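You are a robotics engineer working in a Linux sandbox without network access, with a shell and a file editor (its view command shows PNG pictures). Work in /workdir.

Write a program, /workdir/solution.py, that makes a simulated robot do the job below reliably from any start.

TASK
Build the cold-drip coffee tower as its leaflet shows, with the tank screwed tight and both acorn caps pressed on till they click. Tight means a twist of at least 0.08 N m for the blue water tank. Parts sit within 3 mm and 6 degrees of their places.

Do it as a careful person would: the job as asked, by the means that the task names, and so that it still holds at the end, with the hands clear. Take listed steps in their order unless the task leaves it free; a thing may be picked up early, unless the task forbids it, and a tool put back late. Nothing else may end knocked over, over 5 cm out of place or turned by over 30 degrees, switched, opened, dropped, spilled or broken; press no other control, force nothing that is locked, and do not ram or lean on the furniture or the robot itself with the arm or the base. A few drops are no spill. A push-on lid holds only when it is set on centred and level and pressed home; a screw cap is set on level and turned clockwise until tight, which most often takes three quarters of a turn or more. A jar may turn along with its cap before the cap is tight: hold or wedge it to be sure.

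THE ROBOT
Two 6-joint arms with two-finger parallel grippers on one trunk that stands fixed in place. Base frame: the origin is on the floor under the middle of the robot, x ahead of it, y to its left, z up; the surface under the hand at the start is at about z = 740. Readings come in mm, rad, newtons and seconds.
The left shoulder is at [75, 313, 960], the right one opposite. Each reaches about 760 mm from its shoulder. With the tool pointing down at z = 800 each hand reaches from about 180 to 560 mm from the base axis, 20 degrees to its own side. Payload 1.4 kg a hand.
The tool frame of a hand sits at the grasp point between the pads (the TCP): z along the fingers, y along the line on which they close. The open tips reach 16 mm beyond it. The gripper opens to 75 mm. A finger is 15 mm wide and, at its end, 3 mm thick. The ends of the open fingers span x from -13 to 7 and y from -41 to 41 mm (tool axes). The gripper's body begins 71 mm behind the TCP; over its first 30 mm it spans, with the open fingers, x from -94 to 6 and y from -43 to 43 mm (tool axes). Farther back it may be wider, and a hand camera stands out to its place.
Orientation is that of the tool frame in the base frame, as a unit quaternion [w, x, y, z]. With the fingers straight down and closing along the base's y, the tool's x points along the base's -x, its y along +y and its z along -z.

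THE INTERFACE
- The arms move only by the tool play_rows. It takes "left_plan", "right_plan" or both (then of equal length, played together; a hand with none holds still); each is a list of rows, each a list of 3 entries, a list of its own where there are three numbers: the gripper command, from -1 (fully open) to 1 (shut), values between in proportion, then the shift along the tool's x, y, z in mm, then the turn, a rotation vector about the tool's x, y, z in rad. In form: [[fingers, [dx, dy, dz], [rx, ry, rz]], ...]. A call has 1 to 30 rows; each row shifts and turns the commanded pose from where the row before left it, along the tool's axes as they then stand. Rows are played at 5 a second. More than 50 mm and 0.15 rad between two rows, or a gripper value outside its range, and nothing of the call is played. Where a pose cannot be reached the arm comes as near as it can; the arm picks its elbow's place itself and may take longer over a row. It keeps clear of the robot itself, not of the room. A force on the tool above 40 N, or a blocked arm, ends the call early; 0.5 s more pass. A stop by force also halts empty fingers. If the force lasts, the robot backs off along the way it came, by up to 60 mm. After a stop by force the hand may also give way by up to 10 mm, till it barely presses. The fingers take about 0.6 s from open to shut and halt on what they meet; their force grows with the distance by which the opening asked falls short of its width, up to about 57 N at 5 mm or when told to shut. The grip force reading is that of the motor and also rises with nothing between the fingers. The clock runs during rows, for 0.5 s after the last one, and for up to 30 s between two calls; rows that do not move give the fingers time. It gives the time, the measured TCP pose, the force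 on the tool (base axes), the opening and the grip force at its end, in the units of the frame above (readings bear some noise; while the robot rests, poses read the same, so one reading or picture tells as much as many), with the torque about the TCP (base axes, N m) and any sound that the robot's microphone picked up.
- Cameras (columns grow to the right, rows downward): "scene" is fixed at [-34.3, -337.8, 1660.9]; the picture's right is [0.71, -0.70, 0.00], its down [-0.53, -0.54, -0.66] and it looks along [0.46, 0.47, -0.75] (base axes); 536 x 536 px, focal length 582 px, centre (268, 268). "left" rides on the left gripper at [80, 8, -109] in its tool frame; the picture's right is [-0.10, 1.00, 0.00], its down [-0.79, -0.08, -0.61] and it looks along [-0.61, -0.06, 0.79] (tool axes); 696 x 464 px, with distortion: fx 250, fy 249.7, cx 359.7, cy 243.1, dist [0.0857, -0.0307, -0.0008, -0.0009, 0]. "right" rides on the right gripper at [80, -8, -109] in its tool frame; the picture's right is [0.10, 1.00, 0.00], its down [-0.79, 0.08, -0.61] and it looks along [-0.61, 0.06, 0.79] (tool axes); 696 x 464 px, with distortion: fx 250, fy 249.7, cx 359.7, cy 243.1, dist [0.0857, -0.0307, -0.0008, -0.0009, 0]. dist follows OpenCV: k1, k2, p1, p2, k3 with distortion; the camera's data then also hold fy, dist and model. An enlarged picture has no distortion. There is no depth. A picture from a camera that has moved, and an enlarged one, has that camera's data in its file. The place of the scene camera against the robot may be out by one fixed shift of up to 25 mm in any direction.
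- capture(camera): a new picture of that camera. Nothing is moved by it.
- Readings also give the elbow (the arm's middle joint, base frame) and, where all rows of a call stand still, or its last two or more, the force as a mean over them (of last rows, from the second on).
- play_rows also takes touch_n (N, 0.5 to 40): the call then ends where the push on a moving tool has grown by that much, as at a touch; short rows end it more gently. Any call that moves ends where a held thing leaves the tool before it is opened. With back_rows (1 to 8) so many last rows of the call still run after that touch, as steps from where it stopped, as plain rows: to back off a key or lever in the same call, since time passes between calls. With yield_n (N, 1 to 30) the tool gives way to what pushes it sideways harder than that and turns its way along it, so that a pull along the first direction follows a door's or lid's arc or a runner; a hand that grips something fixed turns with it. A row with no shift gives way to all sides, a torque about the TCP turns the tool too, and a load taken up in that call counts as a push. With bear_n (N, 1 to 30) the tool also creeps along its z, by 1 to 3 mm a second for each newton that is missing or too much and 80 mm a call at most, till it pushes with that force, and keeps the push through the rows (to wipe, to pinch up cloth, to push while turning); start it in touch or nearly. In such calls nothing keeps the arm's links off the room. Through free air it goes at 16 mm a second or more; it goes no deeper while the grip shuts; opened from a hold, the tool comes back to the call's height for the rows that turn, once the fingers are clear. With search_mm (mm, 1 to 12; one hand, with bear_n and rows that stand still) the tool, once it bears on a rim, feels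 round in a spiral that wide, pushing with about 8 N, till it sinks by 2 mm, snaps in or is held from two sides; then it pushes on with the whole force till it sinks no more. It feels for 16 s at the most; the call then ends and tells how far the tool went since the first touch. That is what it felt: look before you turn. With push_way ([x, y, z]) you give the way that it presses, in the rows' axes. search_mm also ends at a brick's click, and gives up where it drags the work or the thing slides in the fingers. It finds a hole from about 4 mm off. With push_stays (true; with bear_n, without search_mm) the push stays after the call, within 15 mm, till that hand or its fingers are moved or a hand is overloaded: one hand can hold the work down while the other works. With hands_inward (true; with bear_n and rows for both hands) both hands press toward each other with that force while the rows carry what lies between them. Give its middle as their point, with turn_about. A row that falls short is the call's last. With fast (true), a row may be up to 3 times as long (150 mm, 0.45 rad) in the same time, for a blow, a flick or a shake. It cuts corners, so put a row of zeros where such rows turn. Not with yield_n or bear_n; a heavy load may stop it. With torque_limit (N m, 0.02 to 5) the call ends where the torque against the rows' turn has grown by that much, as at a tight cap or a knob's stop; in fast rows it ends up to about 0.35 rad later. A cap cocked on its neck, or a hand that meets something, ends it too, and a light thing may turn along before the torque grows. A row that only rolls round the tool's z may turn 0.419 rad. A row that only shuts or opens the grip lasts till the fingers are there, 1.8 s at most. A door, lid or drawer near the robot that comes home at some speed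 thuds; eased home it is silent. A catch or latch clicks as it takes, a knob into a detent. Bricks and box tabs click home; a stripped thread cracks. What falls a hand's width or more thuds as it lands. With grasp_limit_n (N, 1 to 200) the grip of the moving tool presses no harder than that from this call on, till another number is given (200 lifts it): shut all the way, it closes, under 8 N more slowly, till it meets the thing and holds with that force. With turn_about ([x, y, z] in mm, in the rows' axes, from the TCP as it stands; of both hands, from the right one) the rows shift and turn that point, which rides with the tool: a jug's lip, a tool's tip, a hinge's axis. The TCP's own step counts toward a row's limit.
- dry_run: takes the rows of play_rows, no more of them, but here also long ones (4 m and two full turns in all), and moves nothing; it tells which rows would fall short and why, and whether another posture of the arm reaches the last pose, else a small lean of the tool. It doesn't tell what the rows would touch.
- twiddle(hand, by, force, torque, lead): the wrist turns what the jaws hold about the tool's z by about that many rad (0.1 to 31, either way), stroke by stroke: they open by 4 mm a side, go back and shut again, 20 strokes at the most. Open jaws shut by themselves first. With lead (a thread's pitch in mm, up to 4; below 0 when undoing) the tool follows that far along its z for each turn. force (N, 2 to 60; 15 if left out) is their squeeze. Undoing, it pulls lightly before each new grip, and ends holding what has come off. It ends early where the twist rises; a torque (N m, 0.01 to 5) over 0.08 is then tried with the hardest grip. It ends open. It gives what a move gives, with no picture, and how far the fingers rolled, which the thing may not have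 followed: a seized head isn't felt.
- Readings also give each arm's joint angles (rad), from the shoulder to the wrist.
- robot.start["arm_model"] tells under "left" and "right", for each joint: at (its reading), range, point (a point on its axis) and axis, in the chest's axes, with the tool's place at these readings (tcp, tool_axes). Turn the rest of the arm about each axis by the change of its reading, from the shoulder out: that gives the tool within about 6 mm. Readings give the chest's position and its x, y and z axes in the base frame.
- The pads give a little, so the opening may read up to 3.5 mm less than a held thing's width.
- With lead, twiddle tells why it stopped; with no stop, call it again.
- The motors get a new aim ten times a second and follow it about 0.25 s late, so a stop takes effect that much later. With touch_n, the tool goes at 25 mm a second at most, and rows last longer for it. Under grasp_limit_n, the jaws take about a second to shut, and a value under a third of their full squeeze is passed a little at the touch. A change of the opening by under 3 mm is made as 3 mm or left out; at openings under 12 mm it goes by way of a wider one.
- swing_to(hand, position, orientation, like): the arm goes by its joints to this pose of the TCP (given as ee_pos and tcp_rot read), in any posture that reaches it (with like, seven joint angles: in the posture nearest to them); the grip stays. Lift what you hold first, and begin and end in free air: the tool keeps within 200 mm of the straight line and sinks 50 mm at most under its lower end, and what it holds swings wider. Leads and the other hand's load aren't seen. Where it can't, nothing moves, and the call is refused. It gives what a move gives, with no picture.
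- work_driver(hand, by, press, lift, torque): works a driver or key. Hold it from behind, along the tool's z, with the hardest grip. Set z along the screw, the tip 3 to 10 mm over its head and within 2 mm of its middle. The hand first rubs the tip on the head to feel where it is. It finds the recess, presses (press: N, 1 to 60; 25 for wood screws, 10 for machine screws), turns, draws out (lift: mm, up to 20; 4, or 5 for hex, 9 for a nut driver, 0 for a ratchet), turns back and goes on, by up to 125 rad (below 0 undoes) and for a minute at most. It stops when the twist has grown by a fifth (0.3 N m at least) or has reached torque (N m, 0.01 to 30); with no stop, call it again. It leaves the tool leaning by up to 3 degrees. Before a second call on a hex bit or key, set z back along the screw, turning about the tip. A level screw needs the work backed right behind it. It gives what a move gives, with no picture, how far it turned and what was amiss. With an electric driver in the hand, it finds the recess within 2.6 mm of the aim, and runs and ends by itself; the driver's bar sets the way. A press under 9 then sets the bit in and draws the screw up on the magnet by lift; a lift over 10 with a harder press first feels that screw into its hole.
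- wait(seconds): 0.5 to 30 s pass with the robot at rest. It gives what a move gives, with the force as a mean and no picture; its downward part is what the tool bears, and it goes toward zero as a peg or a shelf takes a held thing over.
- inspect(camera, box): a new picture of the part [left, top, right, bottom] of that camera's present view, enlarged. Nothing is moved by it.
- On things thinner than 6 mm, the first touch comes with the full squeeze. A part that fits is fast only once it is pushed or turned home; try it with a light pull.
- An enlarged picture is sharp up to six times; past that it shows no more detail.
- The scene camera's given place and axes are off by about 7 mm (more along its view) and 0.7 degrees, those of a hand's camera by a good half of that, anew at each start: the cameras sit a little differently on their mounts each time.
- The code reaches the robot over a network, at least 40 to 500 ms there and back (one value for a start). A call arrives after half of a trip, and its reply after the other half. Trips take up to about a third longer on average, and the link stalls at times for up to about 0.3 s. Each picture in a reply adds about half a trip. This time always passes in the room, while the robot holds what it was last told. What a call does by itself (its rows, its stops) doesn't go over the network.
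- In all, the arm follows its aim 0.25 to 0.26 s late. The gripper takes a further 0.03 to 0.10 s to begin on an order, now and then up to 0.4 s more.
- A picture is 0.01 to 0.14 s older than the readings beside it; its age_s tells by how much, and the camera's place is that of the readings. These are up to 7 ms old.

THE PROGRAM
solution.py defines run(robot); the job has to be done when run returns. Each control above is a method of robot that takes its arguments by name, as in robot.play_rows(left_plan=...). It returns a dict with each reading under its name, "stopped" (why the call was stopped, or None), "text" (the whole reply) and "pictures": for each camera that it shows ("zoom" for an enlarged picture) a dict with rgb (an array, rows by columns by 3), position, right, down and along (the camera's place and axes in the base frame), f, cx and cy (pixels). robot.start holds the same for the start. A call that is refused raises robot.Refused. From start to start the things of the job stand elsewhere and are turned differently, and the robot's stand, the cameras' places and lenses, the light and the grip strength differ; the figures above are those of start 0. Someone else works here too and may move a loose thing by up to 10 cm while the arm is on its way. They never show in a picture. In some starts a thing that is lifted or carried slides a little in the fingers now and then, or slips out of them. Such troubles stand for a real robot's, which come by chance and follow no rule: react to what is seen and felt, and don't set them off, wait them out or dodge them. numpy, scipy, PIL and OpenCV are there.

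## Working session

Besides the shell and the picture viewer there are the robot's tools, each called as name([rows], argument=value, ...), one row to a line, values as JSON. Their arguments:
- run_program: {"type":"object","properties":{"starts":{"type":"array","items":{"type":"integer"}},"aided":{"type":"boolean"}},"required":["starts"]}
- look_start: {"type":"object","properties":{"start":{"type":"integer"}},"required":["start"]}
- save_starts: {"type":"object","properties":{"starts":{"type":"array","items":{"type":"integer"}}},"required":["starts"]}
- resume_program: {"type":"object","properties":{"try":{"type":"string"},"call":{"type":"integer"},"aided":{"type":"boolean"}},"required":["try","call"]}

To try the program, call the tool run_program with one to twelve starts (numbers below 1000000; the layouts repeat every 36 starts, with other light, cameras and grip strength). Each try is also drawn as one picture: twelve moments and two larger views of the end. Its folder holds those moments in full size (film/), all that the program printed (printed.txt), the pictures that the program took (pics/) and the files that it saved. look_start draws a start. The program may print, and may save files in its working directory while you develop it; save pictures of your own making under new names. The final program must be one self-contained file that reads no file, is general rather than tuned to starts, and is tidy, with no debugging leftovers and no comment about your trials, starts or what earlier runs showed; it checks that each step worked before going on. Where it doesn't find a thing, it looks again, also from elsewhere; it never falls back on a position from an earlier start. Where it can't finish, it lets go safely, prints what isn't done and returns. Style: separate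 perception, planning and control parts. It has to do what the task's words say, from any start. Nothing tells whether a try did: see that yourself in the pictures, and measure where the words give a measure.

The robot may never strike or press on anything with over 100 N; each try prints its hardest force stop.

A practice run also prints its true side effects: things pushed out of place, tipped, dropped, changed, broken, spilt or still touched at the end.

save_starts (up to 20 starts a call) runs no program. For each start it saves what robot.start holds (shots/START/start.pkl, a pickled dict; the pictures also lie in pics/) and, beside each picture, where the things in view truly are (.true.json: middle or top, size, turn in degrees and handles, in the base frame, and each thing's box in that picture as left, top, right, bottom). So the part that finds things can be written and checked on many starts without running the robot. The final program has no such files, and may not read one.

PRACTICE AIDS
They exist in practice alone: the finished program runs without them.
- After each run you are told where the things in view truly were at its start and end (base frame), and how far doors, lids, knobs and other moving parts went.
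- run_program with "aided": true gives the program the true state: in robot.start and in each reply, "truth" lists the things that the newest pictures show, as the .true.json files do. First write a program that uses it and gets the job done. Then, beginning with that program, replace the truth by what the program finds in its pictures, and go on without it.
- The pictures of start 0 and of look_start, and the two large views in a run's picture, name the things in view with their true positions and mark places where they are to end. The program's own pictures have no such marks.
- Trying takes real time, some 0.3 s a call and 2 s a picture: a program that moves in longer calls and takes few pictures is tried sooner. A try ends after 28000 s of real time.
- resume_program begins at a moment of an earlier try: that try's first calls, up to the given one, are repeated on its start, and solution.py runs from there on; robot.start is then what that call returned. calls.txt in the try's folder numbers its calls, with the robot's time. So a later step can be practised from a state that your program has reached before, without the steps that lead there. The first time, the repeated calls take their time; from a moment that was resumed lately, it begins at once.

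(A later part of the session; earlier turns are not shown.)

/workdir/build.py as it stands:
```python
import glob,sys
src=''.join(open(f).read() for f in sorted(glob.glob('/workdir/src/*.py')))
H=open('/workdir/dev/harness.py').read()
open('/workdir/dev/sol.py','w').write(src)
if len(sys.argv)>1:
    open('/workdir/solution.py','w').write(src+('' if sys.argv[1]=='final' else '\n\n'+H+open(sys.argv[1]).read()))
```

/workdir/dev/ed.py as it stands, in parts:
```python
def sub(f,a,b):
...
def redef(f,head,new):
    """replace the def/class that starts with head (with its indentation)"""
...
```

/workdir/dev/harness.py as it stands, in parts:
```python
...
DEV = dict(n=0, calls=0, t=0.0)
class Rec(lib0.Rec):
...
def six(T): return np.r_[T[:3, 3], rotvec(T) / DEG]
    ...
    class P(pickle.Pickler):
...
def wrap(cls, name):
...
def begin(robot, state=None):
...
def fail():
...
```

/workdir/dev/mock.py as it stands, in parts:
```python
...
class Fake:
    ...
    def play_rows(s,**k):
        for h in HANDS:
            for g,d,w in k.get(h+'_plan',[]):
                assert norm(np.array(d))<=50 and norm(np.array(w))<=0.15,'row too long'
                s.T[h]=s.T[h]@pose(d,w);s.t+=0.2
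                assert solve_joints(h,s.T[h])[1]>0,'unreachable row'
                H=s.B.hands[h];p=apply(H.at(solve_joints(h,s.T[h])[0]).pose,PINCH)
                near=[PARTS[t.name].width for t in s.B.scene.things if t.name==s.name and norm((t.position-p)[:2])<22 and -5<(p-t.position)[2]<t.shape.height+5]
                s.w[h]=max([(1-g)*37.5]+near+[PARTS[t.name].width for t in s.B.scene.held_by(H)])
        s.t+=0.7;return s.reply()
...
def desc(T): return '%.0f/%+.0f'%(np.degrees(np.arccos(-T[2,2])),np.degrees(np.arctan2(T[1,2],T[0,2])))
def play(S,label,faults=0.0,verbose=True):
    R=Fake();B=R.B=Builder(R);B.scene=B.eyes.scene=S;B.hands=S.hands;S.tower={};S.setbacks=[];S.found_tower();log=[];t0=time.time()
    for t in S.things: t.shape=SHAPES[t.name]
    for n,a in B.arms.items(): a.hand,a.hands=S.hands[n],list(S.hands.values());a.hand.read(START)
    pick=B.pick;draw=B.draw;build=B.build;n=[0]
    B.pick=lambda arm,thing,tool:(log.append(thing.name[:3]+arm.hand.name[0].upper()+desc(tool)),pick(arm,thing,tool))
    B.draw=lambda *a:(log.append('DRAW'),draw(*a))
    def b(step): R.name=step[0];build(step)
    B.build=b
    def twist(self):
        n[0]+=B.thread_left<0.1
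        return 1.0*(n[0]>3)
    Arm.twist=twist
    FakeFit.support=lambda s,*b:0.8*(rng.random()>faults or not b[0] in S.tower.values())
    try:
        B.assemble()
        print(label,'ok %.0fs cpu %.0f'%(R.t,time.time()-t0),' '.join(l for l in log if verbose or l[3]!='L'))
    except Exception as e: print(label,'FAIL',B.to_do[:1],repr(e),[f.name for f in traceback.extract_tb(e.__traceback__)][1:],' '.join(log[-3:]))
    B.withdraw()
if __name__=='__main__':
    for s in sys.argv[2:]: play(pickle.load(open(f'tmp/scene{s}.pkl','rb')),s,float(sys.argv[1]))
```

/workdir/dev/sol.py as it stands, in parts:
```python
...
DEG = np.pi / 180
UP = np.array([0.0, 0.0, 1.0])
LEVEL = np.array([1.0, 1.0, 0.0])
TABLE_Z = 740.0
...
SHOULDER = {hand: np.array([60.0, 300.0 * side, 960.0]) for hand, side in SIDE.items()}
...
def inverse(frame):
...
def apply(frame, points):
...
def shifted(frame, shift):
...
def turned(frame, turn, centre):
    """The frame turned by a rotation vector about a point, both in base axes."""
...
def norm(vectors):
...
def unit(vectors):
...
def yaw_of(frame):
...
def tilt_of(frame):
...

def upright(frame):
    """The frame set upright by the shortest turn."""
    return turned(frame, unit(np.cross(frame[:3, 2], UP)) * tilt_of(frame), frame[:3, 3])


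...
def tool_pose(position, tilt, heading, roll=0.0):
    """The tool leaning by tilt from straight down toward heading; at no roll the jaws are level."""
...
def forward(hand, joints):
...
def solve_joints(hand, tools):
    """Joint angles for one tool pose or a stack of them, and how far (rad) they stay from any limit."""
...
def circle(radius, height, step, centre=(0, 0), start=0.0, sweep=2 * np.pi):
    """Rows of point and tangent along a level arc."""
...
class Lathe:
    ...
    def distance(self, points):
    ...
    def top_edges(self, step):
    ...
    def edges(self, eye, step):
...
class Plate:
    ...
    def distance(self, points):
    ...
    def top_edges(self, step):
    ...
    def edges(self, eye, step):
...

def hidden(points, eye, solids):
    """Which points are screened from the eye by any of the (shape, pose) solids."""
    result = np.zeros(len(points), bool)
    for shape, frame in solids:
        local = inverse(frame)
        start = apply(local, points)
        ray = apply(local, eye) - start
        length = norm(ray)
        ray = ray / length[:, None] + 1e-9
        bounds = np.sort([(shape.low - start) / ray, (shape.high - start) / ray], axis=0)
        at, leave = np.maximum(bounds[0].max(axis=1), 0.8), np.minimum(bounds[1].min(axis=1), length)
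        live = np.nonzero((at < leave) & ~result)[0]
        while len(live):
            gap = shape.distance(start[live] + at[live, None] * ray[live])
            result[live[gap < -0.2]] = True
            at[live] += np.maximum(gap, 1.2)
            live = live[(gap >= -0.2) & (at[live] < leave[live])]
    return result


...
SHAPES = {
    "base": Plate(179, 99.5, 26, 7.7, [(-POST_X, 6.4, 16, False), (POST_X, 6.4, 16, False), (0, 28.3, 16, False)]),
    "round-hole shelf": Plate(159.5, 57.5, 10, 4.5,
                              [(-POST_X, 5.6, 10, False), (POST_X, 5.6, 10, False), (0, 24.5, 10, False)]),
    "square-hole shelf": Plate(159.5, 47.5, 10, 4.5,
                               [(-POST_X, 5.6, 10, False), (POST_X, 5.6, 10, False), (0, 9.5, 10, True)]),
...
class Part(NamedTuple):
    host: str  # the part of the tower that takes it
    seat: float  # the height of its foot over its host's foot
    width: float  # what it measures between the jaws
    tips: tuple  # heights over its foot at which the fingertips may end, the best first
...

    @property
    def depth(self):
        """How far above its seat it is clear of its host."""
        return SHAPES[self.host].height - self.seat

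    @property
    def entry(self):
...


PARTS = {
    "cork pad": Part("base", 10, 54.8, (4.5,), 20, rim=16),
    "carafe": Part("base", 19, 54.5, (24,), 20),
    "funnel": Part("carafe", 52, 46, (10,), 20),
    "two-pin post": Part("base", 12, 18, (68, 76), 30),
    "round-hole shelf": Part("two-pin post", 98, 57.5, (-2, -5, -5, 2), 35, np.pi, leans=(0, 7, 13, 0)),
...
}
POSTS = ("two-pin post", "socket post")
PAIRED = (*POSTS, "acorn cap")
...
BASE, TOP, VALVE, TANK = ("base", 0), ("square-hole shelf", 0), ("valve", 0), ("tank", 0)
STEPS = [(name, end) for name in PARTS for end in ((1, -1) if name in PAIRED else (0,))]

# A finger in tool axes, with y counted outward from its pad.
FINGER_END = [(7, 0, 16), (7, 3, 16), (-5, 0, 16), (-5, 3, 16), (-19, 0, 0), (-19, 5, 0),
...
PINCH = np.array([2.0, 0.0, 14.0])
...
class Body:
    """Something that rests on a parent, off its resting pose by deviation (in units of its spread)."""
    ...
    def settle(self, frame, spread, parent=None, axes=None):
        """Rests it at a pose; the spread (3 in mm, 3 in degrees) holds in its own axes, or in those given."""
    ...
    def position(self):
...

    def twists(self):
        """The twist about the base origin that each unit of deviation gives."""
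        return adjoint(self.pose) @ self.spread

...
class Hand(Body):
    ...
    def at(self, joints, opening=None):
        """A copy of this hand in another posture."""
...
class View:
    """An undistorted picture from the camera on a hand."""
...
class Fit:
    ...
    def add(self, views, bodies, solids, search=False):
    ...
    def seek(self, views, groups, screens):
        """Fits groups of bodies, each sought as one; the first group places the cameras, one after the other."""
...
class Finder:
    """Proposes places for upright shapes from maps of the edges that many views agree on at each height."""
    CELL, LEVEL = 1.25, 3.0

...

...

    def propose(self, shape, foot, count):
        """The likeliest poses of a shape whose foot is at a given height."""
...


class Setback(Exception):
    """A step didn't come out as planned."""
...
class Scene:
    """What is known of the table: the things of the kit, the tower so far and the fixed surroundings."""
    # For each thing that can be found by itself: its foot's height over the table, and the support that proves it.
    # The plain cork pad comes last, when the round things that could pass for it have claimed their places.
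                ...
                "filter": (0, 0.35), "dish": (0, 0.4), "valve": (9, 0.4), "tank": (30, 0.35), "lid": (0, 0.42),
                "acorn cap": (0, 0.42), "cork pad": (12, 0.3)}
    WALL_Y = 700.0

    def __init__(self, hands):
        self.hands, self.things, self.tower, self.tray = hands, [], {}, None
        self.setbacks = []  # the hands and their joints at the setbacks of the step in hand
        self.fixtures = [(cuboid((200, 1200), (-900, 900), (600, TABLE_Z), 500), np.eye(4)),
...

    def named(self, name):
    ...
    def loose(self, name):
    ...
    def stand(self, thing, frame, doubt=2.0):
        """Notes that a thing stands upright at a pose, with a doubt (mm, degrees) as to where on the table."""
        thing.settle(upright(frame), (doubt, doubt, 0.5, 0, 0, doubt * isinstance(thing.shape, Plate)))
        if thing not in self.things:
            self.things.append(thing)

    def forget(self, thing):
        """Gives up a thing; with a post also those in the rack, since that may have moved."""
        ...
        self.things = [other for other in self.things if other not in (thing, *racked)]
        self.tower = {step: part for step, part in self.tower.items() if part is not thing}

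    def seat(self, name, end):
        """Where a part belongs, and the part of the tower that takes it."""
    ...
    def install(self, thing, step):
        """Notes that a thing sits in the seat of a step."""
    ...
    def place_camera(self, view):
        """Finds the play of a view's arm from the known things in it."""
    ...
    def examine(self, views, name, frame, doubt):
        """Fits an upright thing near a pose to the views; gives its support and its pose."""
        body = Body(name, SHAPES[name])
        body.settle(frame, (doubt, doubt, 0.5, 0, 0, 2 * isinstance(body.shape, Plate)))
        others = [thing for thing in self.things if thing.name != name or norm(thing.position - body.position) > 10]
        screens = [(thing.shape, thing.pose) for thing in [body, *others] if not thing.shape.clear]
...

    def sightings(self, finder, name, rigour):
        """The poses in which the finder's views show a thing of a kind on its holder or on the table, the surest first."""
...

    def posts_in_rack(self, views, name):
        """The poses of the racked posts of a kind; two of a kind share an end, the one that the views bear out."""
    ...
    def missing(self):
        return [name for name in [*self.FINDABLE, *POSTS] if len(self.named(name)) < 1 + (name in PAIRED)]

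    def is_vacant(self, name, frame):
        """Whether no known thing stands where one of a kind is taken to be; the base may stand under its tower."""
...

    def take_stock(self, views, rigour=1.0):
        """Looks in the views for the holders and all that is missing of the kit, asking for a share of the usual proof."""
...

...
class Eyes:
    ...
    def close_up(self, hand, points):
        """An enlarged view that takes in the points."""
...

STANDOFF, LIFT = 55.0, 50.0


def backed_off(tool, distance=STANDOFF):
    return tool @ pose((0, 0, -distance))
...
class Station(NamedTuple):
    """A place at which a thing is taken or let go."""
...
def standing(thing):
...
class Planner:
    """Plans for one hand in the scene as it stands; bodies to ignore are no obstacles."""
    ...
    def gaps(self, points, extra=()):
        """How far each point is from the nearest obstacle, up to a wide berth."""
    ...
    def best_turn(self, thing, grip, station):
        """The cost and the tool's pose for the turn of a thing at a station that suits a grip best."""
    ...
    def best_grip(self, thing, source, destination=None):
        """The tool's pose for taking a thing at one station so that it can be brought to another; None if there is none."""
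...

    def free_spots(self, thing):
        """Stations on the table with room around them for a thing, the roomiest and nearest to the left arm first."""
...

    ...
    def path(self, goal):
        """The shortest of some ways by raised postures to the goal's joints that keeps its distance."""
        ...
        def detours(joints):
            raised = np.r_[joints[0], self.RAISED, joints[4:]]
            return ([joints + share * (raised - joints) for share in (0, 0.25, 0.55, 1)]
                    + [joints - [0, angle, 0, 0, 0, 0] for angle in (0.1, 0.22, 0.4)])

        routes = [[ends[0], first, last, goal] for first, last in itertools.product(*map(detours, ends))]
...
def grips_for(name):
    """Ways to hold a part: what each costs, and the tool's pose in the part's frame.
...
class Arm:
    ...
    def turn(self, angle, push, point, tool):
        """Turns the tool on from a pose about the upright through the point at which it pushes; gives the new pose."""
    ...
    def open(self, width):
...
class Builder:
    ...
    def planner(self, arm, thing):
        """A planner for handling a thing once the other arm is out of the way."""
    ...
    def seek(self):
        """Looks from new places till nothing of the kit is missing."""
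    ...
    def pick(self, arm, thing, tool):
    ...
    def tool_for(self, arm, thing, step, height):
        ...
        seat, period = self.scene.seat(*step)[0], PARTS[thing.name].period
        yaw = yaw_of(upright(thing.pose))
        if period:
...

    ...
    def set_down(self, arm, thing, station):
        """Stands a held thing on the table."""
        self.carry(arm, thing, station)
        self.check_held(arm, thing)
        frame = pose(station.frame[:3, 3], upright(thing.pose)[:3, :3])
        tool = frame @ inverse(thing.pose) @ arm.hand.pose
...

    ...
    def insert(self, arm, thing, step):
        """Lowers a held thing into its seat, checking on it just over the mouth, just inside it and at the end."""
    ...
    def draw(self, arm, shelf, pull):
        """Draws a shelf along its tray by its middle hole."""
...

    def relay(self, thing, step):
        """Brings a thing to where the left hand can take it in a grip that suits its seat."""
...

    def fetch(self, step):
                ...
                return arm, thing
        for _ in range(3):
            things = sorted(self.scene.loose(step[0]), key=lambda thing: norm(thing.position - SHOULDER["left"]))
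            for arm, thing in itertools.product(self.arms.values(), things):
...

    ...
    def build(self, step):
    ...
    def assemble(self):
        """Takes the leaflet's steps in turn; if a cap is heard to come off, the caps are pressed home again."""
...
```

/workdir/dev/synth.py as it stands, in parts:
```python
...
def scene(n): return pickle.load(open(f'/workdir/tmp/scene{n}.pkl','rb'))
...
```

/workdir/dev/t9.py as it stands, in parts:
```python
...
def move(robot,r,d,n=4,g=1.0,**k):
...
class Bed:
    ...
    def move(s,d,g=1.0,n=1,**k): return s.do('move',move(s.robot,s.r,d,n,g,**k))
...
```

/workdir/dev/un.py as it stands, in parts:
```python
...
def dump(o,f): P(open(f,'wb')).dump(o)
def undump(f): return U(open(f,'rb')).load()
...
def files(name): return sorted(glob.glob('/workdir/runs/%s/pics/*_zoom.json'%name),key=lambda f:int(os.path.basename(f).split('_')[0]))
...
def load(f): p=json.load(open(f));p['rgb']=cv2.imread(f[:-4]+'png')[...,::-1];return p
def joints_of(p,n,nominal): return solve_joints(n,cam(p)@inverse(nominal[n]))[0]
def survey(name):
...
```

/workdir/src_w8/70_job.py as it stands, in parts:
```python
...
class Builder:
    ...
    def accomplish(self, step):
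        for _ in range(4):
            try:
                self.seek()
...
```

```bash
cd /workdir && rm -rf tmp/src_w18a && cp -r src tmp/src_w18a && cat dev/ed.py && cat > tmp/e.py <<'EOF'
import sys; sys.path.insert(0,'/workdir/dev')
from ed import *
sub('10','''def upright(frame):
    """The frame set upright by the shortest turn."""
    return turned(frame, unit(np.cross(frame[:3, 2], UP)) * tilt_of(frame), frame[:3, 3])
''','''def with_tilt(frame, tilt):
    """The frame brought to a tilt from upright by the shortest turn."""
    return turned(frame, unit(np.cross(frame[:3, 2], UP)) * (tilt_of(frame) - tilt), frame[:3, 3])
''')
sub('20','''def hidden(points''','''def resting(shape, tilt):
    """The pose in which a shape rests at a tilt on the plane z = 0, with its middle over the origin."""
    frame = pose(turn=(0, tilt, 0)) @ pose(-shape.height / 2 * UP)
    return shifted(frame, -apply(frame, shape.skin)[:, 2].min() * UP)


def turn_period(shape, tilt):
    """The turn about the upright that brings a tilted shape onto itself; 0 if any does."""
    return np.pi if isinstance(shape, Plate) else 2 * np.pi * (np.sin(tilt) > 0.1)


def hidden(points''')
sub('30','''POSTS = (''','''# The tilts in degrees at which parts come to rest when they have fallen over.
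FALLEN = {"carafe": (90, 180), "funnel": (180, 90), "two-pin post": (90,), "collar": (180, 90), "cup": (90, 76.7, 180),
          "filter": (103.8,), "dish": (180,), "socket post": (90,), "acorn cap": (90,), "valve": (75.7, 90),
          "tank": (31.8, 90, 180)}
POSTS = (''')
sub('30','''# A finger in tool axes''','''
def resting_tilts(name):
    return np.array([0, *FALLEN.get(name, ())]) * DEG


def nearest_rest(name, tilt):
    return min(resting_tilts(name), key=lambda rest: abs(rest - tilt))


# A finger in tool axes''')
sub('40','''    @property
    def pose(self):
        step = self.spread''','''    def lay(self, frame, doubt):
        """Rests it on a level surface as near to a pose as it can rest, with a doubt (mm, degrees) as to where."""
        frame = with_tilt(frame, nearest_rest(self.name, tilt_of(frame)))
        spread = (doubt, doubt, 0.5, 0, 0, doubt * bool(turn_period(self.shape, tilt_of(frame))))
        self.settle(frame, spread, axes=pose(apply(frame, self.shape.height / 2 * UP)))

    @property
    def pose(self):
        step = self.spread''')
sub('40','''    def twists(self):
        """The twist about the base origin that each unit''','''    @property
    def fallen(self):
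        return tilt_of(self.pose) > 20 * DEG

    def twists(self):
        """The twist about the base origin that each unit''')
redef('43','    def propose','''    def propose(self, shape, tilt, floor, count):
        """The likeliest poses of a shape that rests at a tilt on a floor of a given height."""
        rest, rows = shifted(resting(shape, tilt), floor * UP), shape.top_edges(self.CELL)
        if tilt:
            eye = apply(inverse(rest), (floor + 600) * UP)
            rows = shape.edges(eye, self.CELL)
            rows = rows[~hidden(rows[:, :3], eye, [(shape, np.eye(4))])]
        best, yaws = np.full(self.size[::-1], -1.0), np.zeros(self.size[::-1])
        for yaw in np.arange(0, turn_period(shape, tilt) + 1e-6, 3.5 / norm(apply(rest, shape.skin) * LEVEL).max()):
            frame = pose(turn=yaw * UP) @ rest
            merits = self.merits(np.c_[apply(frame, rows[:, :3]), rows[:, 3:] @ frame[:3, :3].T])
            yaws[merits > best] = yaw
            best = np.maximum(best, merits)
        frames = []
        for _ in range(count):
            cell = cv2.minMaxLoc(best)[3]
            frames.append(pose([*(self.low + np.multiply(cell, self.CELL)), 0], yaws[cell[::-1]] * UP) @ rest)
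            cv2.circle(best, cell, 5, -1, -1)
        return frames
''')
sub('43','Proposes places for upright shapes','Proposes places for shapes')
sub('44','''        """Notes that a thing stands upright at a pose, with a doubt (mm, degrees) as to where on the table."""
        thing.settle(upright(frame), (doubt, doubt, 0.5, 0, 0, doubt * isinstance(thing.shape, Plate)))
''','''        """Notes that a thing stands or lies by itself at a pose."""
        thing.lay(frame, doubt)
''')
sub('44','''        """Fits an upright thing near a pose to the views; gives its support and its pose."""
        body = Body(name, SHAPES[name])
        body.settle(frame, (doubt, doubt, 0.5, 0, 0, 2 * isinstance(body.shape, Plate)))
''','''        """Fits a resting thing near a pose to the views; gives its support and its pose."""
        body = Body(name, SHAPES[name])
        body.lay(frame, doubt)
''')
redef('44','    def sightings','''    def sightings(self, finder, name, tilts, floor, rigour):
        """The poses in which the finder's views show a thing of a kind at a height over the table, the surest first."""
        frames = [frame for tilt in tilts
                  for frame in finder.propose(SHAPES[name], tilt, TABLE_Z + floor, 8 if name == "acorn cap" or tilt else 3)]
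        found = sorted((self.examine(finder.views, name, frame, 3) for frame in frames), key=lambda option: -option[0])
        return [frame for support, frame in found if support > rigour * self.FINDABLE[name][1]]

''')
redef('44','    def take_stock','''    def admit(self, name, frames):
        """Adds things of a kind at those poses that are vacant, for as long as any is missing."""
        for frame in frames:
            if name in self.missing() and self.is_vacant(name, frame):
                self.stand(Body(name, SHAPES[name]), frame)

    def take_stock(self, views, rigour=1.0):
        """Looks in the views for the holders and all that is missing of the kit, asking for a share of the usual proof."""
        finder = Finder(views, (250, -340), (850, 730))
        for holder in self.named("rack") + self.named("block"):
            self.stand(holder, [*self.sightings(finder, holder.name, [0], 0, 1.0), holder.pose][0])
        for name in self.missing():
            self.admit(name, self.posts_in_rack(views, name) if name in POSTS else [])
            tilts, floors = (resting_tilts(name), self.FLOORS) if name in self.lost else ([0], [0])
            for floor in dict.fromkeys([self.FINDABLE[name][0], *floors]):
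                if name in self.missing():
                    self.admit(name, self.sightings(finder, name, tilts if floor in floors else [0], floor, rigour))
        for valve, block in itertools.product(self.loose("valve"), self.named("block")):
            if not valve.parent and not valve.fallen:  # its square is hidden in the block, and turned as that is
                self.stand(valve, pose(valve.position, block.pose[:3, :3]))

''')
sub('44','''    # For each thing that can be found by itself: its foot's height over the table, and the support that proves it.''','''    # For each thing: the height over the table at which it is first looked for, and the support that proves it.''')
sub('44','''"acorn cap": (0, 0.42), "cork pad": (12, 0.3)}
''','''"acorn cap": (0, 0.42), "two-pin post": (0, 0.55), "socket post": (0, 0.55), "cork pad": (12, 0.3)}
    FLOORS = (0, SHAPES["base"].height)  # the heights at which a lost thing may have come to lie
''')
sub('44','for name in [*self.FINDABLE, *POSTS] if','for name in self.FINDABLE if')
sub('44','''        self.setbacks = []  #''','''        self.lost = set()  # the kinds of things that have gone astray
        self.setbacks = []  #''')
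sub('44','''        self.tower = {step: part for step, part in self.tower.items() if part is not thing}
''','''        self.tower = {step: part for step, part in self.tower.items() if part is not thing}
        self.lost.add(thing.name)
''')
redef('50','    def free_spots','''    def free_spots(self, thing, tilt):
        """Stations on the table with room around them for a thing at a tilt, the roomiest and nearest to the left arm first."""
        rest = shifted(resting(thing.shape, tilt), (tilt == TIPPING) * TIPPING_HEIGHT * UP)
        yaws = np.arange(4) * np.pi / 2 if tilt and turn_period(thing.shape, tilt) else [0]
        spots = np.array(list(itertools.product(range(360, 600, 20), range(-140, 640, 20), [TABLE_Z + 8.0])))
        room = np.min([shape.distance(apply(inverse(frame), spots)) for shape, frame in self.obstacles[1:]], axis=0)
        room -= norm(apply(rest, thing.shape.skin) * LEVEL).max()
        merits = np.minimum(room, 40) - 0.1 * norm(spots - SHOULDER["left"]) - 0.1 * norm(spots - thing.position)
        return [Station(pose(spots[index] - 8 * UP, yaw * UP) @ rest, LIFT)
                for index in np.argsort(-merits)[:40] if room[index] > 12 for yaw in yaws]

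    def moves(self, thing, tilt):
        """Ways to put a thing elsewhere on the table at a tilt: the tool's pose for taking it, and the station."""
        grips = all_round_grips(thing.name) if thing.fallen else grips_for(thing.name)
        takings = [(cost, grip, *self.best_turn(thing, grip, standing(thing))) for cost, grip in grips]
        for station in self.free_spots(thing, tilt):
            options = [(cost + taking + self.best_turn(thing, grip, station)[0], tool)
                       for cost, grip, taking, tool in takings if tool is not None]
            tool = min([(np.inf, None), *options], key=lambda option: option[0])[1]
            if tool is not None:
                yield tool, station

''')
sub('50','''STANDOFF, LIFT = 55.0, 50.0
''','''STANDOFF, LIFT = 55.0, 50.0
# A flat part that is let go at this tilt falls onto its foot; the hand's camera needs the height to clear the table.
TIPPING, TIPPING_HEIGHT = 78 * DEG, 25.0
''')
open('/workdir/src/50_planning.py','a').write('''

def all_round_grips(name):
    """Ways to hold a fallen part from any side, as given by grips_for."""
    for tilt, (rank, height) in itertools.product(np.arange(-180, 180, 15) * DEG, enumerate((4, 1, -2))):
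        yield rank, tool_pose((PARTS[name].tips[0] + height) * UP, tilt, 0) @ pose(-PINCH)
''')
sub('70','yaw = yaw_of(upright(thing.pose))','yaw = yaw_of(with_tilt(thing.pose, 0))')
sub('70','''        frame = pose(station.frame[:3, 3], upright(thing.pose)[:3, :3])''','''        frame = pose(station.frame[:3, 3], with_tilt(thing.pose, tilt_of(station.frame))[:3, :3])''')
sub('70','"""Stands a held thing on the table."""','"""Puts a held thing on the table."""')
redef('70','    def relay','''    def move(self, thing, tilt, suits=lambda station: True):
        """Puts a thing elsewhere on the table at a tilt; tells whether a hand could."""
        for arm in reversed(self.arms.values()):
            for tool, station in self.planner(arm, thing).moves(thing, tilt):
                if suits(station):
                    self.pick(arm, thing, tool)
                    self.set_down(arm, thing, station)
                    return True
        return False

    def turn_over(self, thing, step):
        """Tips a fallen flat part onto its foot, or lays a tall one so that it can be put in; tells whether a hand could."""
        def suits(station):
            return any(self.planner(arm, thing).best_grip(thing, station, self.station(step)) is not None
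                       for arm in self.arms.values())

        if thing.shape.height < thing.shape.radius:
            return self.move(thing, TIPPING)
        return self.move(thing, nearest_rest(thing.name, np.pi / 2), suits)

    def relay(self, thing, step):
        """Brings a thing nearer to where and how a hand can take it in a grip that suits its seat."""
        name, end = step
        near_end = min(apply(self.scene.tray, [(0, 63, 12), (0, -63, 12)]), key=lambda end: end[0])
        if thing.fallen and self.turn_over(thing, step):
            self.scene.forget(thing)
            self.seek()
        elif step == TOP and thing.position[2] > TABLE_Z + 6 and norm(near_end - thing.position) > 30:
            self.draw(self.arms["left"], thing, (near_end - thing.position) * LEVEL)
        elif name in POSTS and end > 0:
            self.build((name, -end))
            post = self.scene.tower.pop((name, -end))
            self.scene.stand(post, post.pose)
        elif name in POSTS or not self.move(thing, nearest_rest(name, tilt_of(thing.pose))):
            raise Setback(f"the {name} is out of reach")

''')
sub('70','''        for _ in range(3):
            things = sorted(''','''        for _ in range(4):
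            things = sorted(''')
EOF
python3 tmp/e.py; python3 build.py; grep -n "upright(" src/*; python3 -m pyflakes dev/sol.py 2>&1 | head
```

```text
def sub(f,a,b):
    import glob
    f=glob.glob('/workdir/src/'+f+'*')[0] if '/' not in f else f
    s=open(f).read();assert s.count(a)==1,(f,a,s.count(a));open(f,'w').write(s.replace(a,b))
def redef(f,head,new):
    """replace the def/class that starts with head (with its indentation)"""
    import glob,re
    f=glob.glob('/workdir/src/'+f+'*')[0] if '/' not in f else f
    L=open(f).read().split('\n');I=[i for i,l in enumerate(L) if l.startswith(head)];assert len(I)==1,(f,head,I)
    i=I[0];ind=len(head)-len(head.lstrip());j=i+1
    while j<len(L) and (not L[j].strip() or len(L[j])-len(L[j].lstrip())>ind): j+=1
    while not L[j-1].strip(): j-=1
    if not new:
        while j<len(L)-1 and not L[j].strip(): j+=1
    open(f,'w').write('\n'.join(L[:i]+(new.strip('\n').split('\n') if new else [])+L[j:]))
python3.13: No module named pyflakes
```

```bash
cd /workdir && cat > tmp/f61.py <<'EOF'
import sys; sys.path.insert(0,'/workdir/dev')
from un import *
name='103_start61'
_,_,_,nominal=survey(name);S=undump('runs/%s/L/015.pkl'%name)[0];S.lost=set();S.forget(S.named('funnel')[0])
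C=[int(l.split()[0]) for l in open('/workdir/runs/%s/calls.txt'%name) if 'inspect' in l];F=files(name);L=lib0.load('runs/'+name)
views=[]
for c,f in zip(C,F):
    if 156<c<206:
        n=L[c]['kw']['camera'];p=load(f);h=S.hands[n].at(joints_of(p,n,nominal),75);h.deviation=np.zeros(6);views.append(View(p,h));S.place_camera(views[-1])
old=Scene.examine
def ex(self,views,n,frame,doubt):
    r=old(self,views,n,frame,doubt)
    print(n,frame[:3,3].round(),'%.0f'%(tilt_of(frame)/DEG),'->',r[1][:3,3].round(),'%.2f'%r[0])
    return r
Scene.examine=ex;t=time.time();S.take_stock(views);print(S.missing(),time.time()-t)
pickle.dump(S,open('tmp/fallen61.pkl','wb'))
EOF
python3 tmp/f61.py | head -50
```

```text
rack [690. -71. 740.] 0 -> [690. -72. 740.] 0.93
rack [690. -79. 740.] 0 -> [690. -79. 740.] 0.75
rack [690. -64. 740.] 0 -> [690. -64. 740.] 0.74
block [494. -28. 740.] 0 -> [494. -28. 740.] 0.75
block [492. -40. 740.] 0 -> [493. -40. 740.] 0.50
block [494. -20. 740.] 0 -> [494. -20. 740.] 0.47
funnel [331. 316. 740.] 0 -> [332. 317. 740.] 0.27
funnel [375.  66. 740.] 0 -> [375.  67. 740.] 0.33
funnel [390. 224. 740.] 0 -> [390. 224. 740.] 0.23
funnel [494. 391. 760.] 180 -> [494. 391. 760.] 0.83
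funnel [328. 318. 760.] 180 -> [328. 317. 760.] 0.24
funnel [321. 315. 760.] 180 -> [321. 315. 760.] 0.22
funnel [334. 316. 760.] 180 -> [334. 316. 760.] 0.19
funnel [329. 311. 760.] 180 -> [329. 312. 760.] 0.15
funnel [374.  71. 760.] 180 -> [374.  71. 760.] 0.21
funnel [322. 322. 760.] 180 -> [322. 322. 760.] 0.18
funnel [322. 309. 760.] 180 -> [322. 309. 760.] 0.17
funnel [331. 583. 762.] 90 -> [331. 583. 762.] 0.15
funnel [337. 610. 762.] 90 -> [338. 610. 762.] 0.18
funnel [423. -14. 762.] 90 -> [422. -14. 762.] 0.13
funnel [422. -25. 762.] 90 -> [423. -25. 762.] 0.13
funnel [258.  -2. 762.] 90 -> [257.  -3. 762.] 0.29
funnel [423. -41. 762.] 90 -> [423. -41. 762.] 0.11
funnel [423. -32. 762.] 90 -> [423. -32. 762.] 0.12
funnel [423.  -6. 762.] 90 -> [423.  -6. 762.] 0.14
[] 82.0206401348114
```

```bash
cd /workdir && cat > tmp/e.py <<'EOF'
import sys; sys.path.insert(0,'/workdir/dev')
from ed import *
sub('44','''            tilts, floors = (resting_tilts(name), self.FLOORS) if name in self.lost else ([0], [0])
            for floor in dict.fromkeys([self.FINDABLE[name][0], *floors]):
                if name in self.missing():
                    self.admit(name, self.sightings(finder, name, tilts if floor in floors else [0], floor, rigour))
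''','''            for tilts, floor in self.rests(name):
                self.admit(name, self.sightings(finder, name, tilts, floor, rigour) if name in self.missing() else [])
''')
sub('44','''    def admit(self''','''    def rests(self, name):
        """The tilts and the height over the table at which to look for a thing; a lost one may lie anyhow, also on the base."""
        rests = [([0], floor) for floor in sorted({self.FINDABLE[name][0], 0}, reverse=True)]
        return rests + [(resting_tilts(name), floor) for floor in (0, SHAPES["base"].height) if name in self.lost]

    def admit(self''')
sub('44','''    FLOORS = (0, SHAPES["base"].height)  # the heights at which a lost thing may have come to lie
''','')
sub('/workdir/dev/mock.py','if t.name==s.name and norm((t.position-p)[:2])<22 and -5<(p-t.position)[2]<t.shape.height+5]','if t.name==s.name for l in [apply(inverse(t.pose),p)] if norm(l[:2])<22 and -5<l[2]<t.shape.height+5]')
sub('/workdir/dev/mock.py','S.setbacks=[];','S.setbacks=[];S.lost=set();')
sub('/workdir/dev/mock.py','def play(S,label,faults=0.0,verbose=True):','def play(S,label,faults=0.0,verbose=True,prepare=None):')
sub('/workdir/dev/mock.py','''    try:
        B.assemble()''','''    if prepare: label+=prepare(B)
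    try:
        B.assemble()''')
EOF
python3 tmp/e.py; python3 build.py; cat > dev/fall.py <<'EOF'
"""mock runs of one step whose part has fallen over"""
import sys; sys.path.insert(0,'/workdir/dev')
from synth import *
def forget(self,t):
    tilt=nearest_rest(t.name,tilt_of(t.pose)) if t.shape.height>t.shape.radius else 0
    f=with_tilt(t.pose,tilt);t.lay(shifted(f,(TABLE_Z-apply(f,t.shape.skin)[:,2].min())*UP),2)
Scene.forget=forget
CASES=[(s,t) for s in STEPS for t in FALLEN.get(s[0],())]
def case(seed):
    r=np.random.default_rng(seed);step,tilt=CASES[seed%len(CASES)]
    def prepare(B):
        S=B.scene
        near=lambda n:sorted(S.loose(n),key=lambda t:norm(t.position-SHOULDER['left']))[0]
        for s in STEPS[:STEPS.index(step)]: S.install(near(s[0]),s)
        t=near(step[0]);p0=t.position
        for u in S.loose(step[0]):
            if u is not t: u.name='x'
        B.seek=lambda:None
        while True:
            p=p0+r.uniform(0,0.8)*(S.tower[BASE].position-p0)+r.normal(0,40,3)
            f=pose([*p[:2],TABLE_Z],r.uniform(0,6.28)*UP)@resting(t.shape,tilt*DEG);P=Planner(S,B.hands['left'],[t]);P.obstacles=P.obstacles[1:]
            if p[0]>310 and P.gaps(apply(f,t.shape.skin)).min()>1: break
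        t.lay(f,2);B.to_do=[step]
        return ' %s %s at %d,%d yaw %d gap %d'%(step,tilt,*p[:2],np.arctan2(f[1,2],f[0,2])/DEG,P.gaps(apply(f,t.shape.skin)).min())
    play(scene(r.choice(N)),str(seed),prepare=prepare);sys.stdout.flush()
if __name__=='__main__':
    sol.MOST_TRIES=1
    for a in sys.argv[1:]: case(int(a))
EOF
export OMP_NUM_THREADS=1 OPENBLAS_NUM_THREADS=1; time (timeout 300 python3 dev/fall.py $(seq 0 2 20) > tmp/m1.txt 2>&1 & timeout 300 python3 dev/fall.py $(seq 1 2 21) > tmp/m2.txt 2>&1; wait); sort -n tmp/m1.txt tmp/m2.txt | cut -c1-260 | head -40
```

```text
0 ('carafe', 0) 90 at 398,448 yaw -31 gap 22 ok 35s cpu 2 carL32/+129
1 ('carafe', 0) 180 at 403,386 yaw 41 gap 1 FAIL [('carafe', 0)] Setback('the carafe is out of reach') ['assemble', 'persist', 'persist', '<lambda>', 'b', 'build', 'put_in', 'fetch'] carL15/+36 carL15/+36 carL15/+36
2 ('funnel', 0) 180 at 408,251 yaw -97 gap 14 ok 58s cpu 18 funL45/-50 funL20/+30
3 ('funnel', 0) 90 at 432,334 yaw 155 gap 4 ok 56s cpu 4 funL15/+156 funL20/+18
4 ('two-pin post', 1) 90 at 586,46 yaw -35 gap 10 ok 62s cpu 8 twoL30/-35 twoL20/+180
5 ('two-pin post', -1) 90 at 579,92 yaw -125 gap 5 ok 63s cpu 10 twoL19/-87 twoL20/+180
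6 ('collar', 0) 180 at 329,280 yaw 118 gap 20 ok 66s cpu 12 colR60/+11 colL20/-0
7 ('collar', 0) 90 at 439,295 yaw 109 gap 7 ok 37s cpu 2 colL40/-71
8 ('cup', 0) 90 at 432,237 yaw 86 gap 15 ok 42s cpu 4 cupL35/-93
9 ('cup', 0) 76.7 at 325,242 yaw -30 gap 25 ok 40s cpu 2 cupL17/+149
10 ('cup', 0) 180 at 382,234 yaw 48 gap 25 ok 70s cpu 15 cupL45/+1 cupL23/+119
12 ('dish', 0) 180 at 422,150 yaw 1 gap 25 ok 59s cpu 22 disL45/-23 disL25/-18
14 ('socket post', -1) 90 at 587,-159 yaw -162 gap 22 ok 63s cpu 8 socR30/+17 socR30/-0
16 ('acorn cap', -1) 90 at 467,78 yaw 7 gap 25 FAIL [('acorn cap', -1)] Setback('no free way for the left arm') ['assemble', 'persist', 'persist', '<lambda>', 'b', 'build', 'put_in', 'fetch', '<lambda>', 'pick', 'go', 'travel'] acoR30/+8 acoL30/-89
18 ('valve', 0) 90 at 454,68 yaw 48 gap 5 FAIL [('valve', 0)] Setback('no free way for the left arm') ['assemble', 'persist', 'persist', '<lambda>', 'b', 'build', 'put_in', 'fetch', '<lambda>', 'pick', 'go', 'travel'] valR45/+49 valL33/-66
20 ('tank', 0) 90 at 406,-18 yaw 25 gap 25 ok 96s cpu 4 tanL19/-117
real	5m0.028s
user	6m55.684s
sys	0m0.263s
```

```bash
cd /workdir && cat > tmp/e.py <<'EOF'
import sys; sys.path.insert(0,'/workdir/dev')
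from ed import *
sub('50','''# A flat part that is let go at this tilt falls onto its foot; the hand's camera needs the height to clear the table.
TIPPING, TIPPING_HEIGHT = 78 * DEG, 25.0
''','')
sub('30','''POSTS = (''','''# Parts that tip onto their foot from some tilt, and how high they have to be let go for the hand's camera to clear the table.
TIPPING = {"funnel": (78 * DEG, 25), "collar": (78 * DEG, 25), "dish": (78 * DEG, 25), "filter": (22 * DEG, 4)}
POSTS = (''')
sub('20','''def resting(shape, tilt):
    """The pose in which a shape rests at a tilt on the plane z = 0, with its middle over the origin."""''','''def resting(shape, tilt, floor=0.0):
    """The pose in which a shape rests at a tilt on a floor of some height, with its middle over the origin."""''')
sub('20','shifted(frame, -apply(frame, shape.skin)[:, 2].min() * UP)','shifted(frame, (floor - apply(frame, shape.skin)[:, 2].min()) * UP)')
sub('43','shifted(resting(shape, tilt), floor * UP)','resting(shape, tilt, floor)')
sub('50','''    def free_spots(self, thing, tilt):
        """Stations on the table with room around them for a thing at a tilt, the roomiest and nearest to the left arm first."""
        rest = shifted(resting(thing.shape, tilt), (tilt == TIPPING) * TIPPING_HEIGHT * UP)
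        yaws = np.arange(4) * np.pi / 2 if tilt and turn_period(thing.shape, tilt) else [0]
''','''    def free_spots(self, thing, rest):
        """Stations on the table with room for a thing in a resting pose, the roomiest and nearest to the left arm first."""
        yaws = np.arange(4) * np.pi / 2 if turn_period(thing.shape, tilt_of(rest)) > np.pi else [0]
''')
sub('50','np.argsort(-merits)[:40] if','np.argsort(-merits)[:40:len(yaws)] if')
sub('50','''    def moves(self, thing, tilt):
        """Ways to put a thing elsewhere on the table at a tilt: the tool's pose for taking it, and the station."""''','''    def moves(self, thing, rest):
        """Ways to put a thing elsewhere on the table in a resting pose: the tool's pose for taking it, and the station."""''')
sub('50','self.free_spots(thing, tilt)','self.free_spots(thing, rest)')
sub('70','''    def move(self, thing, tilt, suits=lambda station: True):
        """Puts a thing elsewhere on the table at a tilt; tells''','''    def move(self, thing, rest, suits=lambda station: True):
        """Puts a thing elsewhere on the table in a resting pose; tells''')
sub('70','.moves(thing, tilt)','.moves(thing, rest)')
sub('70','''        if thing.shape.height < thing.shape.radius:
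            return self.move(thing, TIPPING)
        return self.move(thing, nearest_rest(thing.name, np.pi / 2), suits)
''','''        if thing.name in TIPPING:
            return self.move(thing, resting(thing.shape, *TIPPING[thing.name]))
        return self.move(thing, resting(thing.shape, nearest_rest(thing.name, np.pi / 2)), suits)
''')
sub('70','Tips a fallen flat part onto its foot, or lays a tall one so that','Tips a fallen part onto its foot, or lays it so that')
sub('70','self.move(thing, nearest_rest(name, tilt_of(thing.pose)))','self.move(thing, resting(thing.shape, tilt_of(thing.pose)))')
EOF
python3 tmp/e.py; python3 build.py; sed -i 's/sol.MOST_TRIES=1/sol.MOST_TRIES=3/' dev/fall.py; export OMP_NUM_THREADS=1 OPENBLAS_NUM_THREADS=1; time (timeout 200 python3 dev/fall.py 11 13 15 17 19 21 16 18 24 26 27 28 > tmp/m1.txt 2>&1 & timeout 200 python3 dev/fall.py 22 30 31 33 34 35 36 37 38 39 40 41 42 > tmp/m2.txt 2>&1; wait); cat tmp/m1.txt tmp/m2.txt | cut -c1-260 | head -50
```

```text
11 ('filter', 0) 103.8 at 393,207 yaw 132 gap 25 ok 77s cpu 9 filL44/-47 filL25/-12
Trying again: the socket post is out of reach.
Trying again: the socket post is out of reach.
13 ('socket post', 1) 90 at 485,112 yaw -7 gap 1 FAIL [('socket post', 1)] Setback('the socket post is out of reach') ['assemble', 'persist', 'persist', '<lambda>', 'b', 'build', 'put_in', 'fetch', 'relay', 'b', 'build', 'put_in', 'fetch', 'relay'] 
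Trying again: no free way for the left arm.
15 ('acorn cap', 1) 90 at 414,88 yaw 52 gap 25 ok 67s cpu 11 acoR30/+53 acoL30/-90
17 ('valve', 0) 75.7 at 526,33 yaw 13 gap 8 ok 75s cpu 13 valR29/+13 valL35/-94
19 ('tank', 0) 31.8 at 478,175 yaw 13 gap 13 ok 93s cpu 4 tanL28/+13
21 ('tank', 0) 180 at 437,174 yaw -7 gap 19 ok 126s cpu 7 tanR45/+53 tanL16/-129
Trying again: no free way for the left arm.
Trying again: no free way for the left arm.
16 ('acorn cap', -1) 90 at 467,78 yaw 7 gap 25 FAIL [('acorn cap', -1)] Setback('no free way for the left arm') ['assemble', 'persist', 'persist', '<lambda>', 'b', 'build', 'put_in', 'fetch', '<lambda>', 'pick', 'go', 'travel'] acoL30/-90 acoL30/-90 acoL30/-90
Trying again: no free way for the left arm.
Trying again: no free way for the left arm.
18 ('valve', 0) 90 at 454,68 yaw 48 gap 5 ok 76s cpu 23 valR45/+49 valL33/-66 valL33/-66 valL25/-55
24 ('funnel', 0) 180 at 352,401 yaw -128 gap 25 ok 58s cpu 6 funL45/-9 funL20/+30
26 ('two-pin post', 1) 90 at 541,67 yaw -43 gap 16 ok 61s cpu 7 twoL30/-44 twoL20/+180
27 ('two-pin post', -1) 90 at 564,91 yaw -143 gap 24 ok 69s cpu 12 twoL12/-54 twoL25/-90
28 ('collar', 0) 180 at 450,266 yaw 118 gap 5 ok 59s cpu 5 colL45/-61 colL20/-6
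22 ('carafe', 0) 90 at 319,434 yaw -4 gap 25 ok 34s cpu 2 carL32/+156
30 ('cup', 0) 90 at 392,204 yaw -47 gap 25 ok 41s cpu 2 cupL23/+102
31 ('cup', 0) 76.7 at 404,179 yaw 14 gap 10 ok 40s cpu 2 cupL24/-70
33 ('filter', 0) 103.8 at 429,75 yaw -81 gap 11 ok 81s cpu 5 filR29/+98 filL20/-24
34 ('dish', 0) 180 at 434,125 yaw 0 gap 3 ok 59s cpu 14 disL45/+24 disL15/-18
Trying again: the socket post is out of reach.
Trying again: the socket post is out of reach.
35 ('socket post', 1) 90 at 658,54 yaw 0 gap 5 FAIL [('socket post', 1)] Setback('the socket post is out of reach') ['assemble', 'persist', 'persist', '<lambda>', 'b', 'build', 'put_in', 'fetch', 'relay', 'b', 'build', 'put_in', 'fetch', 'relay'] 
Trying again: the socket post is out of reach.
Trying again: the socket post is out of reach.
36 ('socket post', -1) 90 at 645,-86 yaw 100 gap 20 FAIL [('socket post', -1)] Setback('the socket post is out of reach') ['assemble', 'persist', 'persist', '<lambda>', 'b', 'build', 'put_in', 'fetch', 'relay'] 
37 ('acorn cap', 1) 90 at 413,159 yaw 161 gap 25 ok 37s cpu 2 acoR16/+32
38 ('acorn cap', -1) 90 at 375,0 yaw 14 gap 25 ok 61s cpu 8 acoR15/+14 acoL16/-130
Trying again: the valve is out of reach.
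Trying again: the valve is out of reach.
39 ('valve', 0) 75.7 at 556,0 yaw -84 gap 17 FAIL [('valve', 0)] Setback('the valve is out of reach') ['assemble', 'persist', 'persist', '<lambda>', 'b', 'build', 'put_in', 'fetch', 'relay'] 
40 ('valve', 0) 90 at 547,54 yaw 155 gap 25 ok 46s cpu 3 valR25/+11
41 ('tank', 0) 31.8 at 578,56 yaw 82 gap 20 ok 97s cpu 9 tanL46/+33
42 ('tank', 0) 90 at 542,46 yaw -8 gap 1 ok 129s cpu 9 tanR28/+48 tanL40/-90
real	2m23.867s
user	4m9.007s
sys	0m0.218s
```

```bash
cd /workdir && sed -i 's/from synth import/from fall import/; s/^S=make.*/case(16)/' tmp/s2.py && python3 tmp/s2.py 2>&1 | sed 's/np.float64//g' | head -12
```

```text
NO PATH left from [-0.49 -0.11  1.76  1.25  1.45 -0.45] to [0.16 0.67 1.85 0.51 1.05 1.79]
 tip [ 290.  422. 1019.] 15/+2 gap 25.0 [ 313.  375. 1038.]
 tip [441. 117. 806.] 30/-89 gap 23.5 [501. 206. 815.]
raised [(23.0), (3.0), (-1.0), (-2.0), (-4.0), (3.0), (25.0), (25.0), (25.0), (25.0), (25.0), (25.0), (25.0), (25.0), (25.0), (25.0)]
shoulder [(23.0), (21.0), (12.0), (4.0), (3.0), (5.0), (7.0), (5.0), (3.0), (1.0), (9.0), (0.0), (-3.0), (4.0), (14.0), (25.0)]
raised0 [(25.0), (25.0), (25.0), (25.0), (25.0), (25.0), (25.0), (25.0), (25.0), (25.0), (25.0), (25.0), (25.0), (25.0), (25.0), (25.0)]
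shoulder0 [(25.0), (25.0), (25.0), (25.0), (25.0), (25.0), (25.0), (25.0), (25.0), (25.0), (25.0), (25.0), (25.0), (25.0), (25.0), (25.0)]
```

```bash
cd /workdir && cat > tmp/e.py <<'EOF'
import sys; sys.path.insert(0,'/workdir/dev')
from ed import *
sub('50','''            return ([joints + share * (raised - joints) for share in (0, 0.25, 0.55, 1)]
                    + [joints - [0, angle, 0, 0, 0, 0] for angle in (0.1, 0.22, 0.4)])
''','''            lifted, room = solve_joints(self.hand.name, shifted(forward(self.hand.name, joints), (-40, 0, 200)))
            return ([joints + share * (raised - joints) for share in (0, 0.25, 0.55, 1)]
                    + [joints - [0, angle, 0, 0, 0, 0] for angle in (0.1, 0.22, 0.4)]
                    + ([lifted] if room > self.LEAST_ROOM else []))
''')
EOF
python3 tmp/e.py; python3 build.py; python3 dev/fall.py 16 18 15 | cut -c1-200
cat > dev/t17.py <<'EOF'
def topple(B, thing, tilt, height, yaw_first=0):
    for arm in B.arms.values():
        P = B.planner(arm, thing)
        takings = [(cost, grip, *P.best_turn(thing, grip, standing(thing))) for cost, grip in all_round_grips(thing.name) if grip[2, 2] < 0.1]
        stations = P.free_spots(thing, resting(thing.shape, tilt * DEG, height))
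        for station in stations[yaw_first:]:
            options = [(cost + taking + P.best_turn(thing, grip, station)[0], tool) for cost, grip, taking, tool in takings if tool is not None]
            tool = min([(np.inf, None), *options], key=lambda o: o[0])[1]
            if tool is not None:
                print('TOPPLE', thing.name, six(station.frame))
                B.pick(arm, thing, tool); B.set_down(arm, thing, station)
                B.eyes.close_up(arm.hand, apply(thing.pose, 2 * thing.shape.skin)); print('after topple call', DEV['calls'])
                return thing
    print('NO TOPPLE', thing.name)
@wrap(Scene, 'examine')
def _(old, self, views, n, frame, doubt):
    r = old(self, views, n, frame, doubt)
    if self.lost and r[0] > 0.33 and n in self.lost: print('  examine', n, r[1][:3, 3], '%.0f %.2f' % (tilt_of(frame) / DEG, r[0]))
    return r
@wrap(Builder, 'set_down')
def _(old, self, arm, thing, station):
    print('SET DOWN', thing.name, six(station.frame), 'call', DEV['calls']); return old(self, arm, thing, station)
def run(robot):
    real = sys.stdout; B = begin(robot); B.survey(); S = B.scene
    first = lambda n: sorted(S.loose(n), key=lambda t: norm(t.position - SHOULDER['left']))[0]
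    plans = [[('carafe', 90, 2, 1), ('funnel', 112, 20), ('two-pin post', 90, 2), ('collar', 105, 20)],
             [('two-pin post', 90, 2, 2), ('cup', 90, 2, 3), ('filter', 90, 2), ('dish', 120, 25)]]
    plan = plans[int(S.tower[BASE].position[0] > 530)]
    try:
        fallen = [topple(B, first(n), *a) for n, *a in plan]
        for t in fallen:
            if t: S.forget(t)
        B.to_do = STEPS[:[s[0] for s in STEPS].index(plan[-1][0]) + 1]
        B.assemble()
    except Exception: fail()
    print('left', B.to_do, file=real)
EOF
python3 build.py dev/t17.py
```

```text
16 ('acorn cap', -1) 90 at 467,78 yaw 7 gap 25 ok 67s cpu 10 acoR30/+8 acoL30/-90
18 ('valve', 0) 90 at 454,68 yaw 48 gap 5 ok 73s cpu 15 valR45/+49 valL33/-66
15 ('acorn cap', 1) 90 at 414,88 yaw 52 gap 25 ok 65s cpu 8 acoR30/+53 acoL30/-90
```

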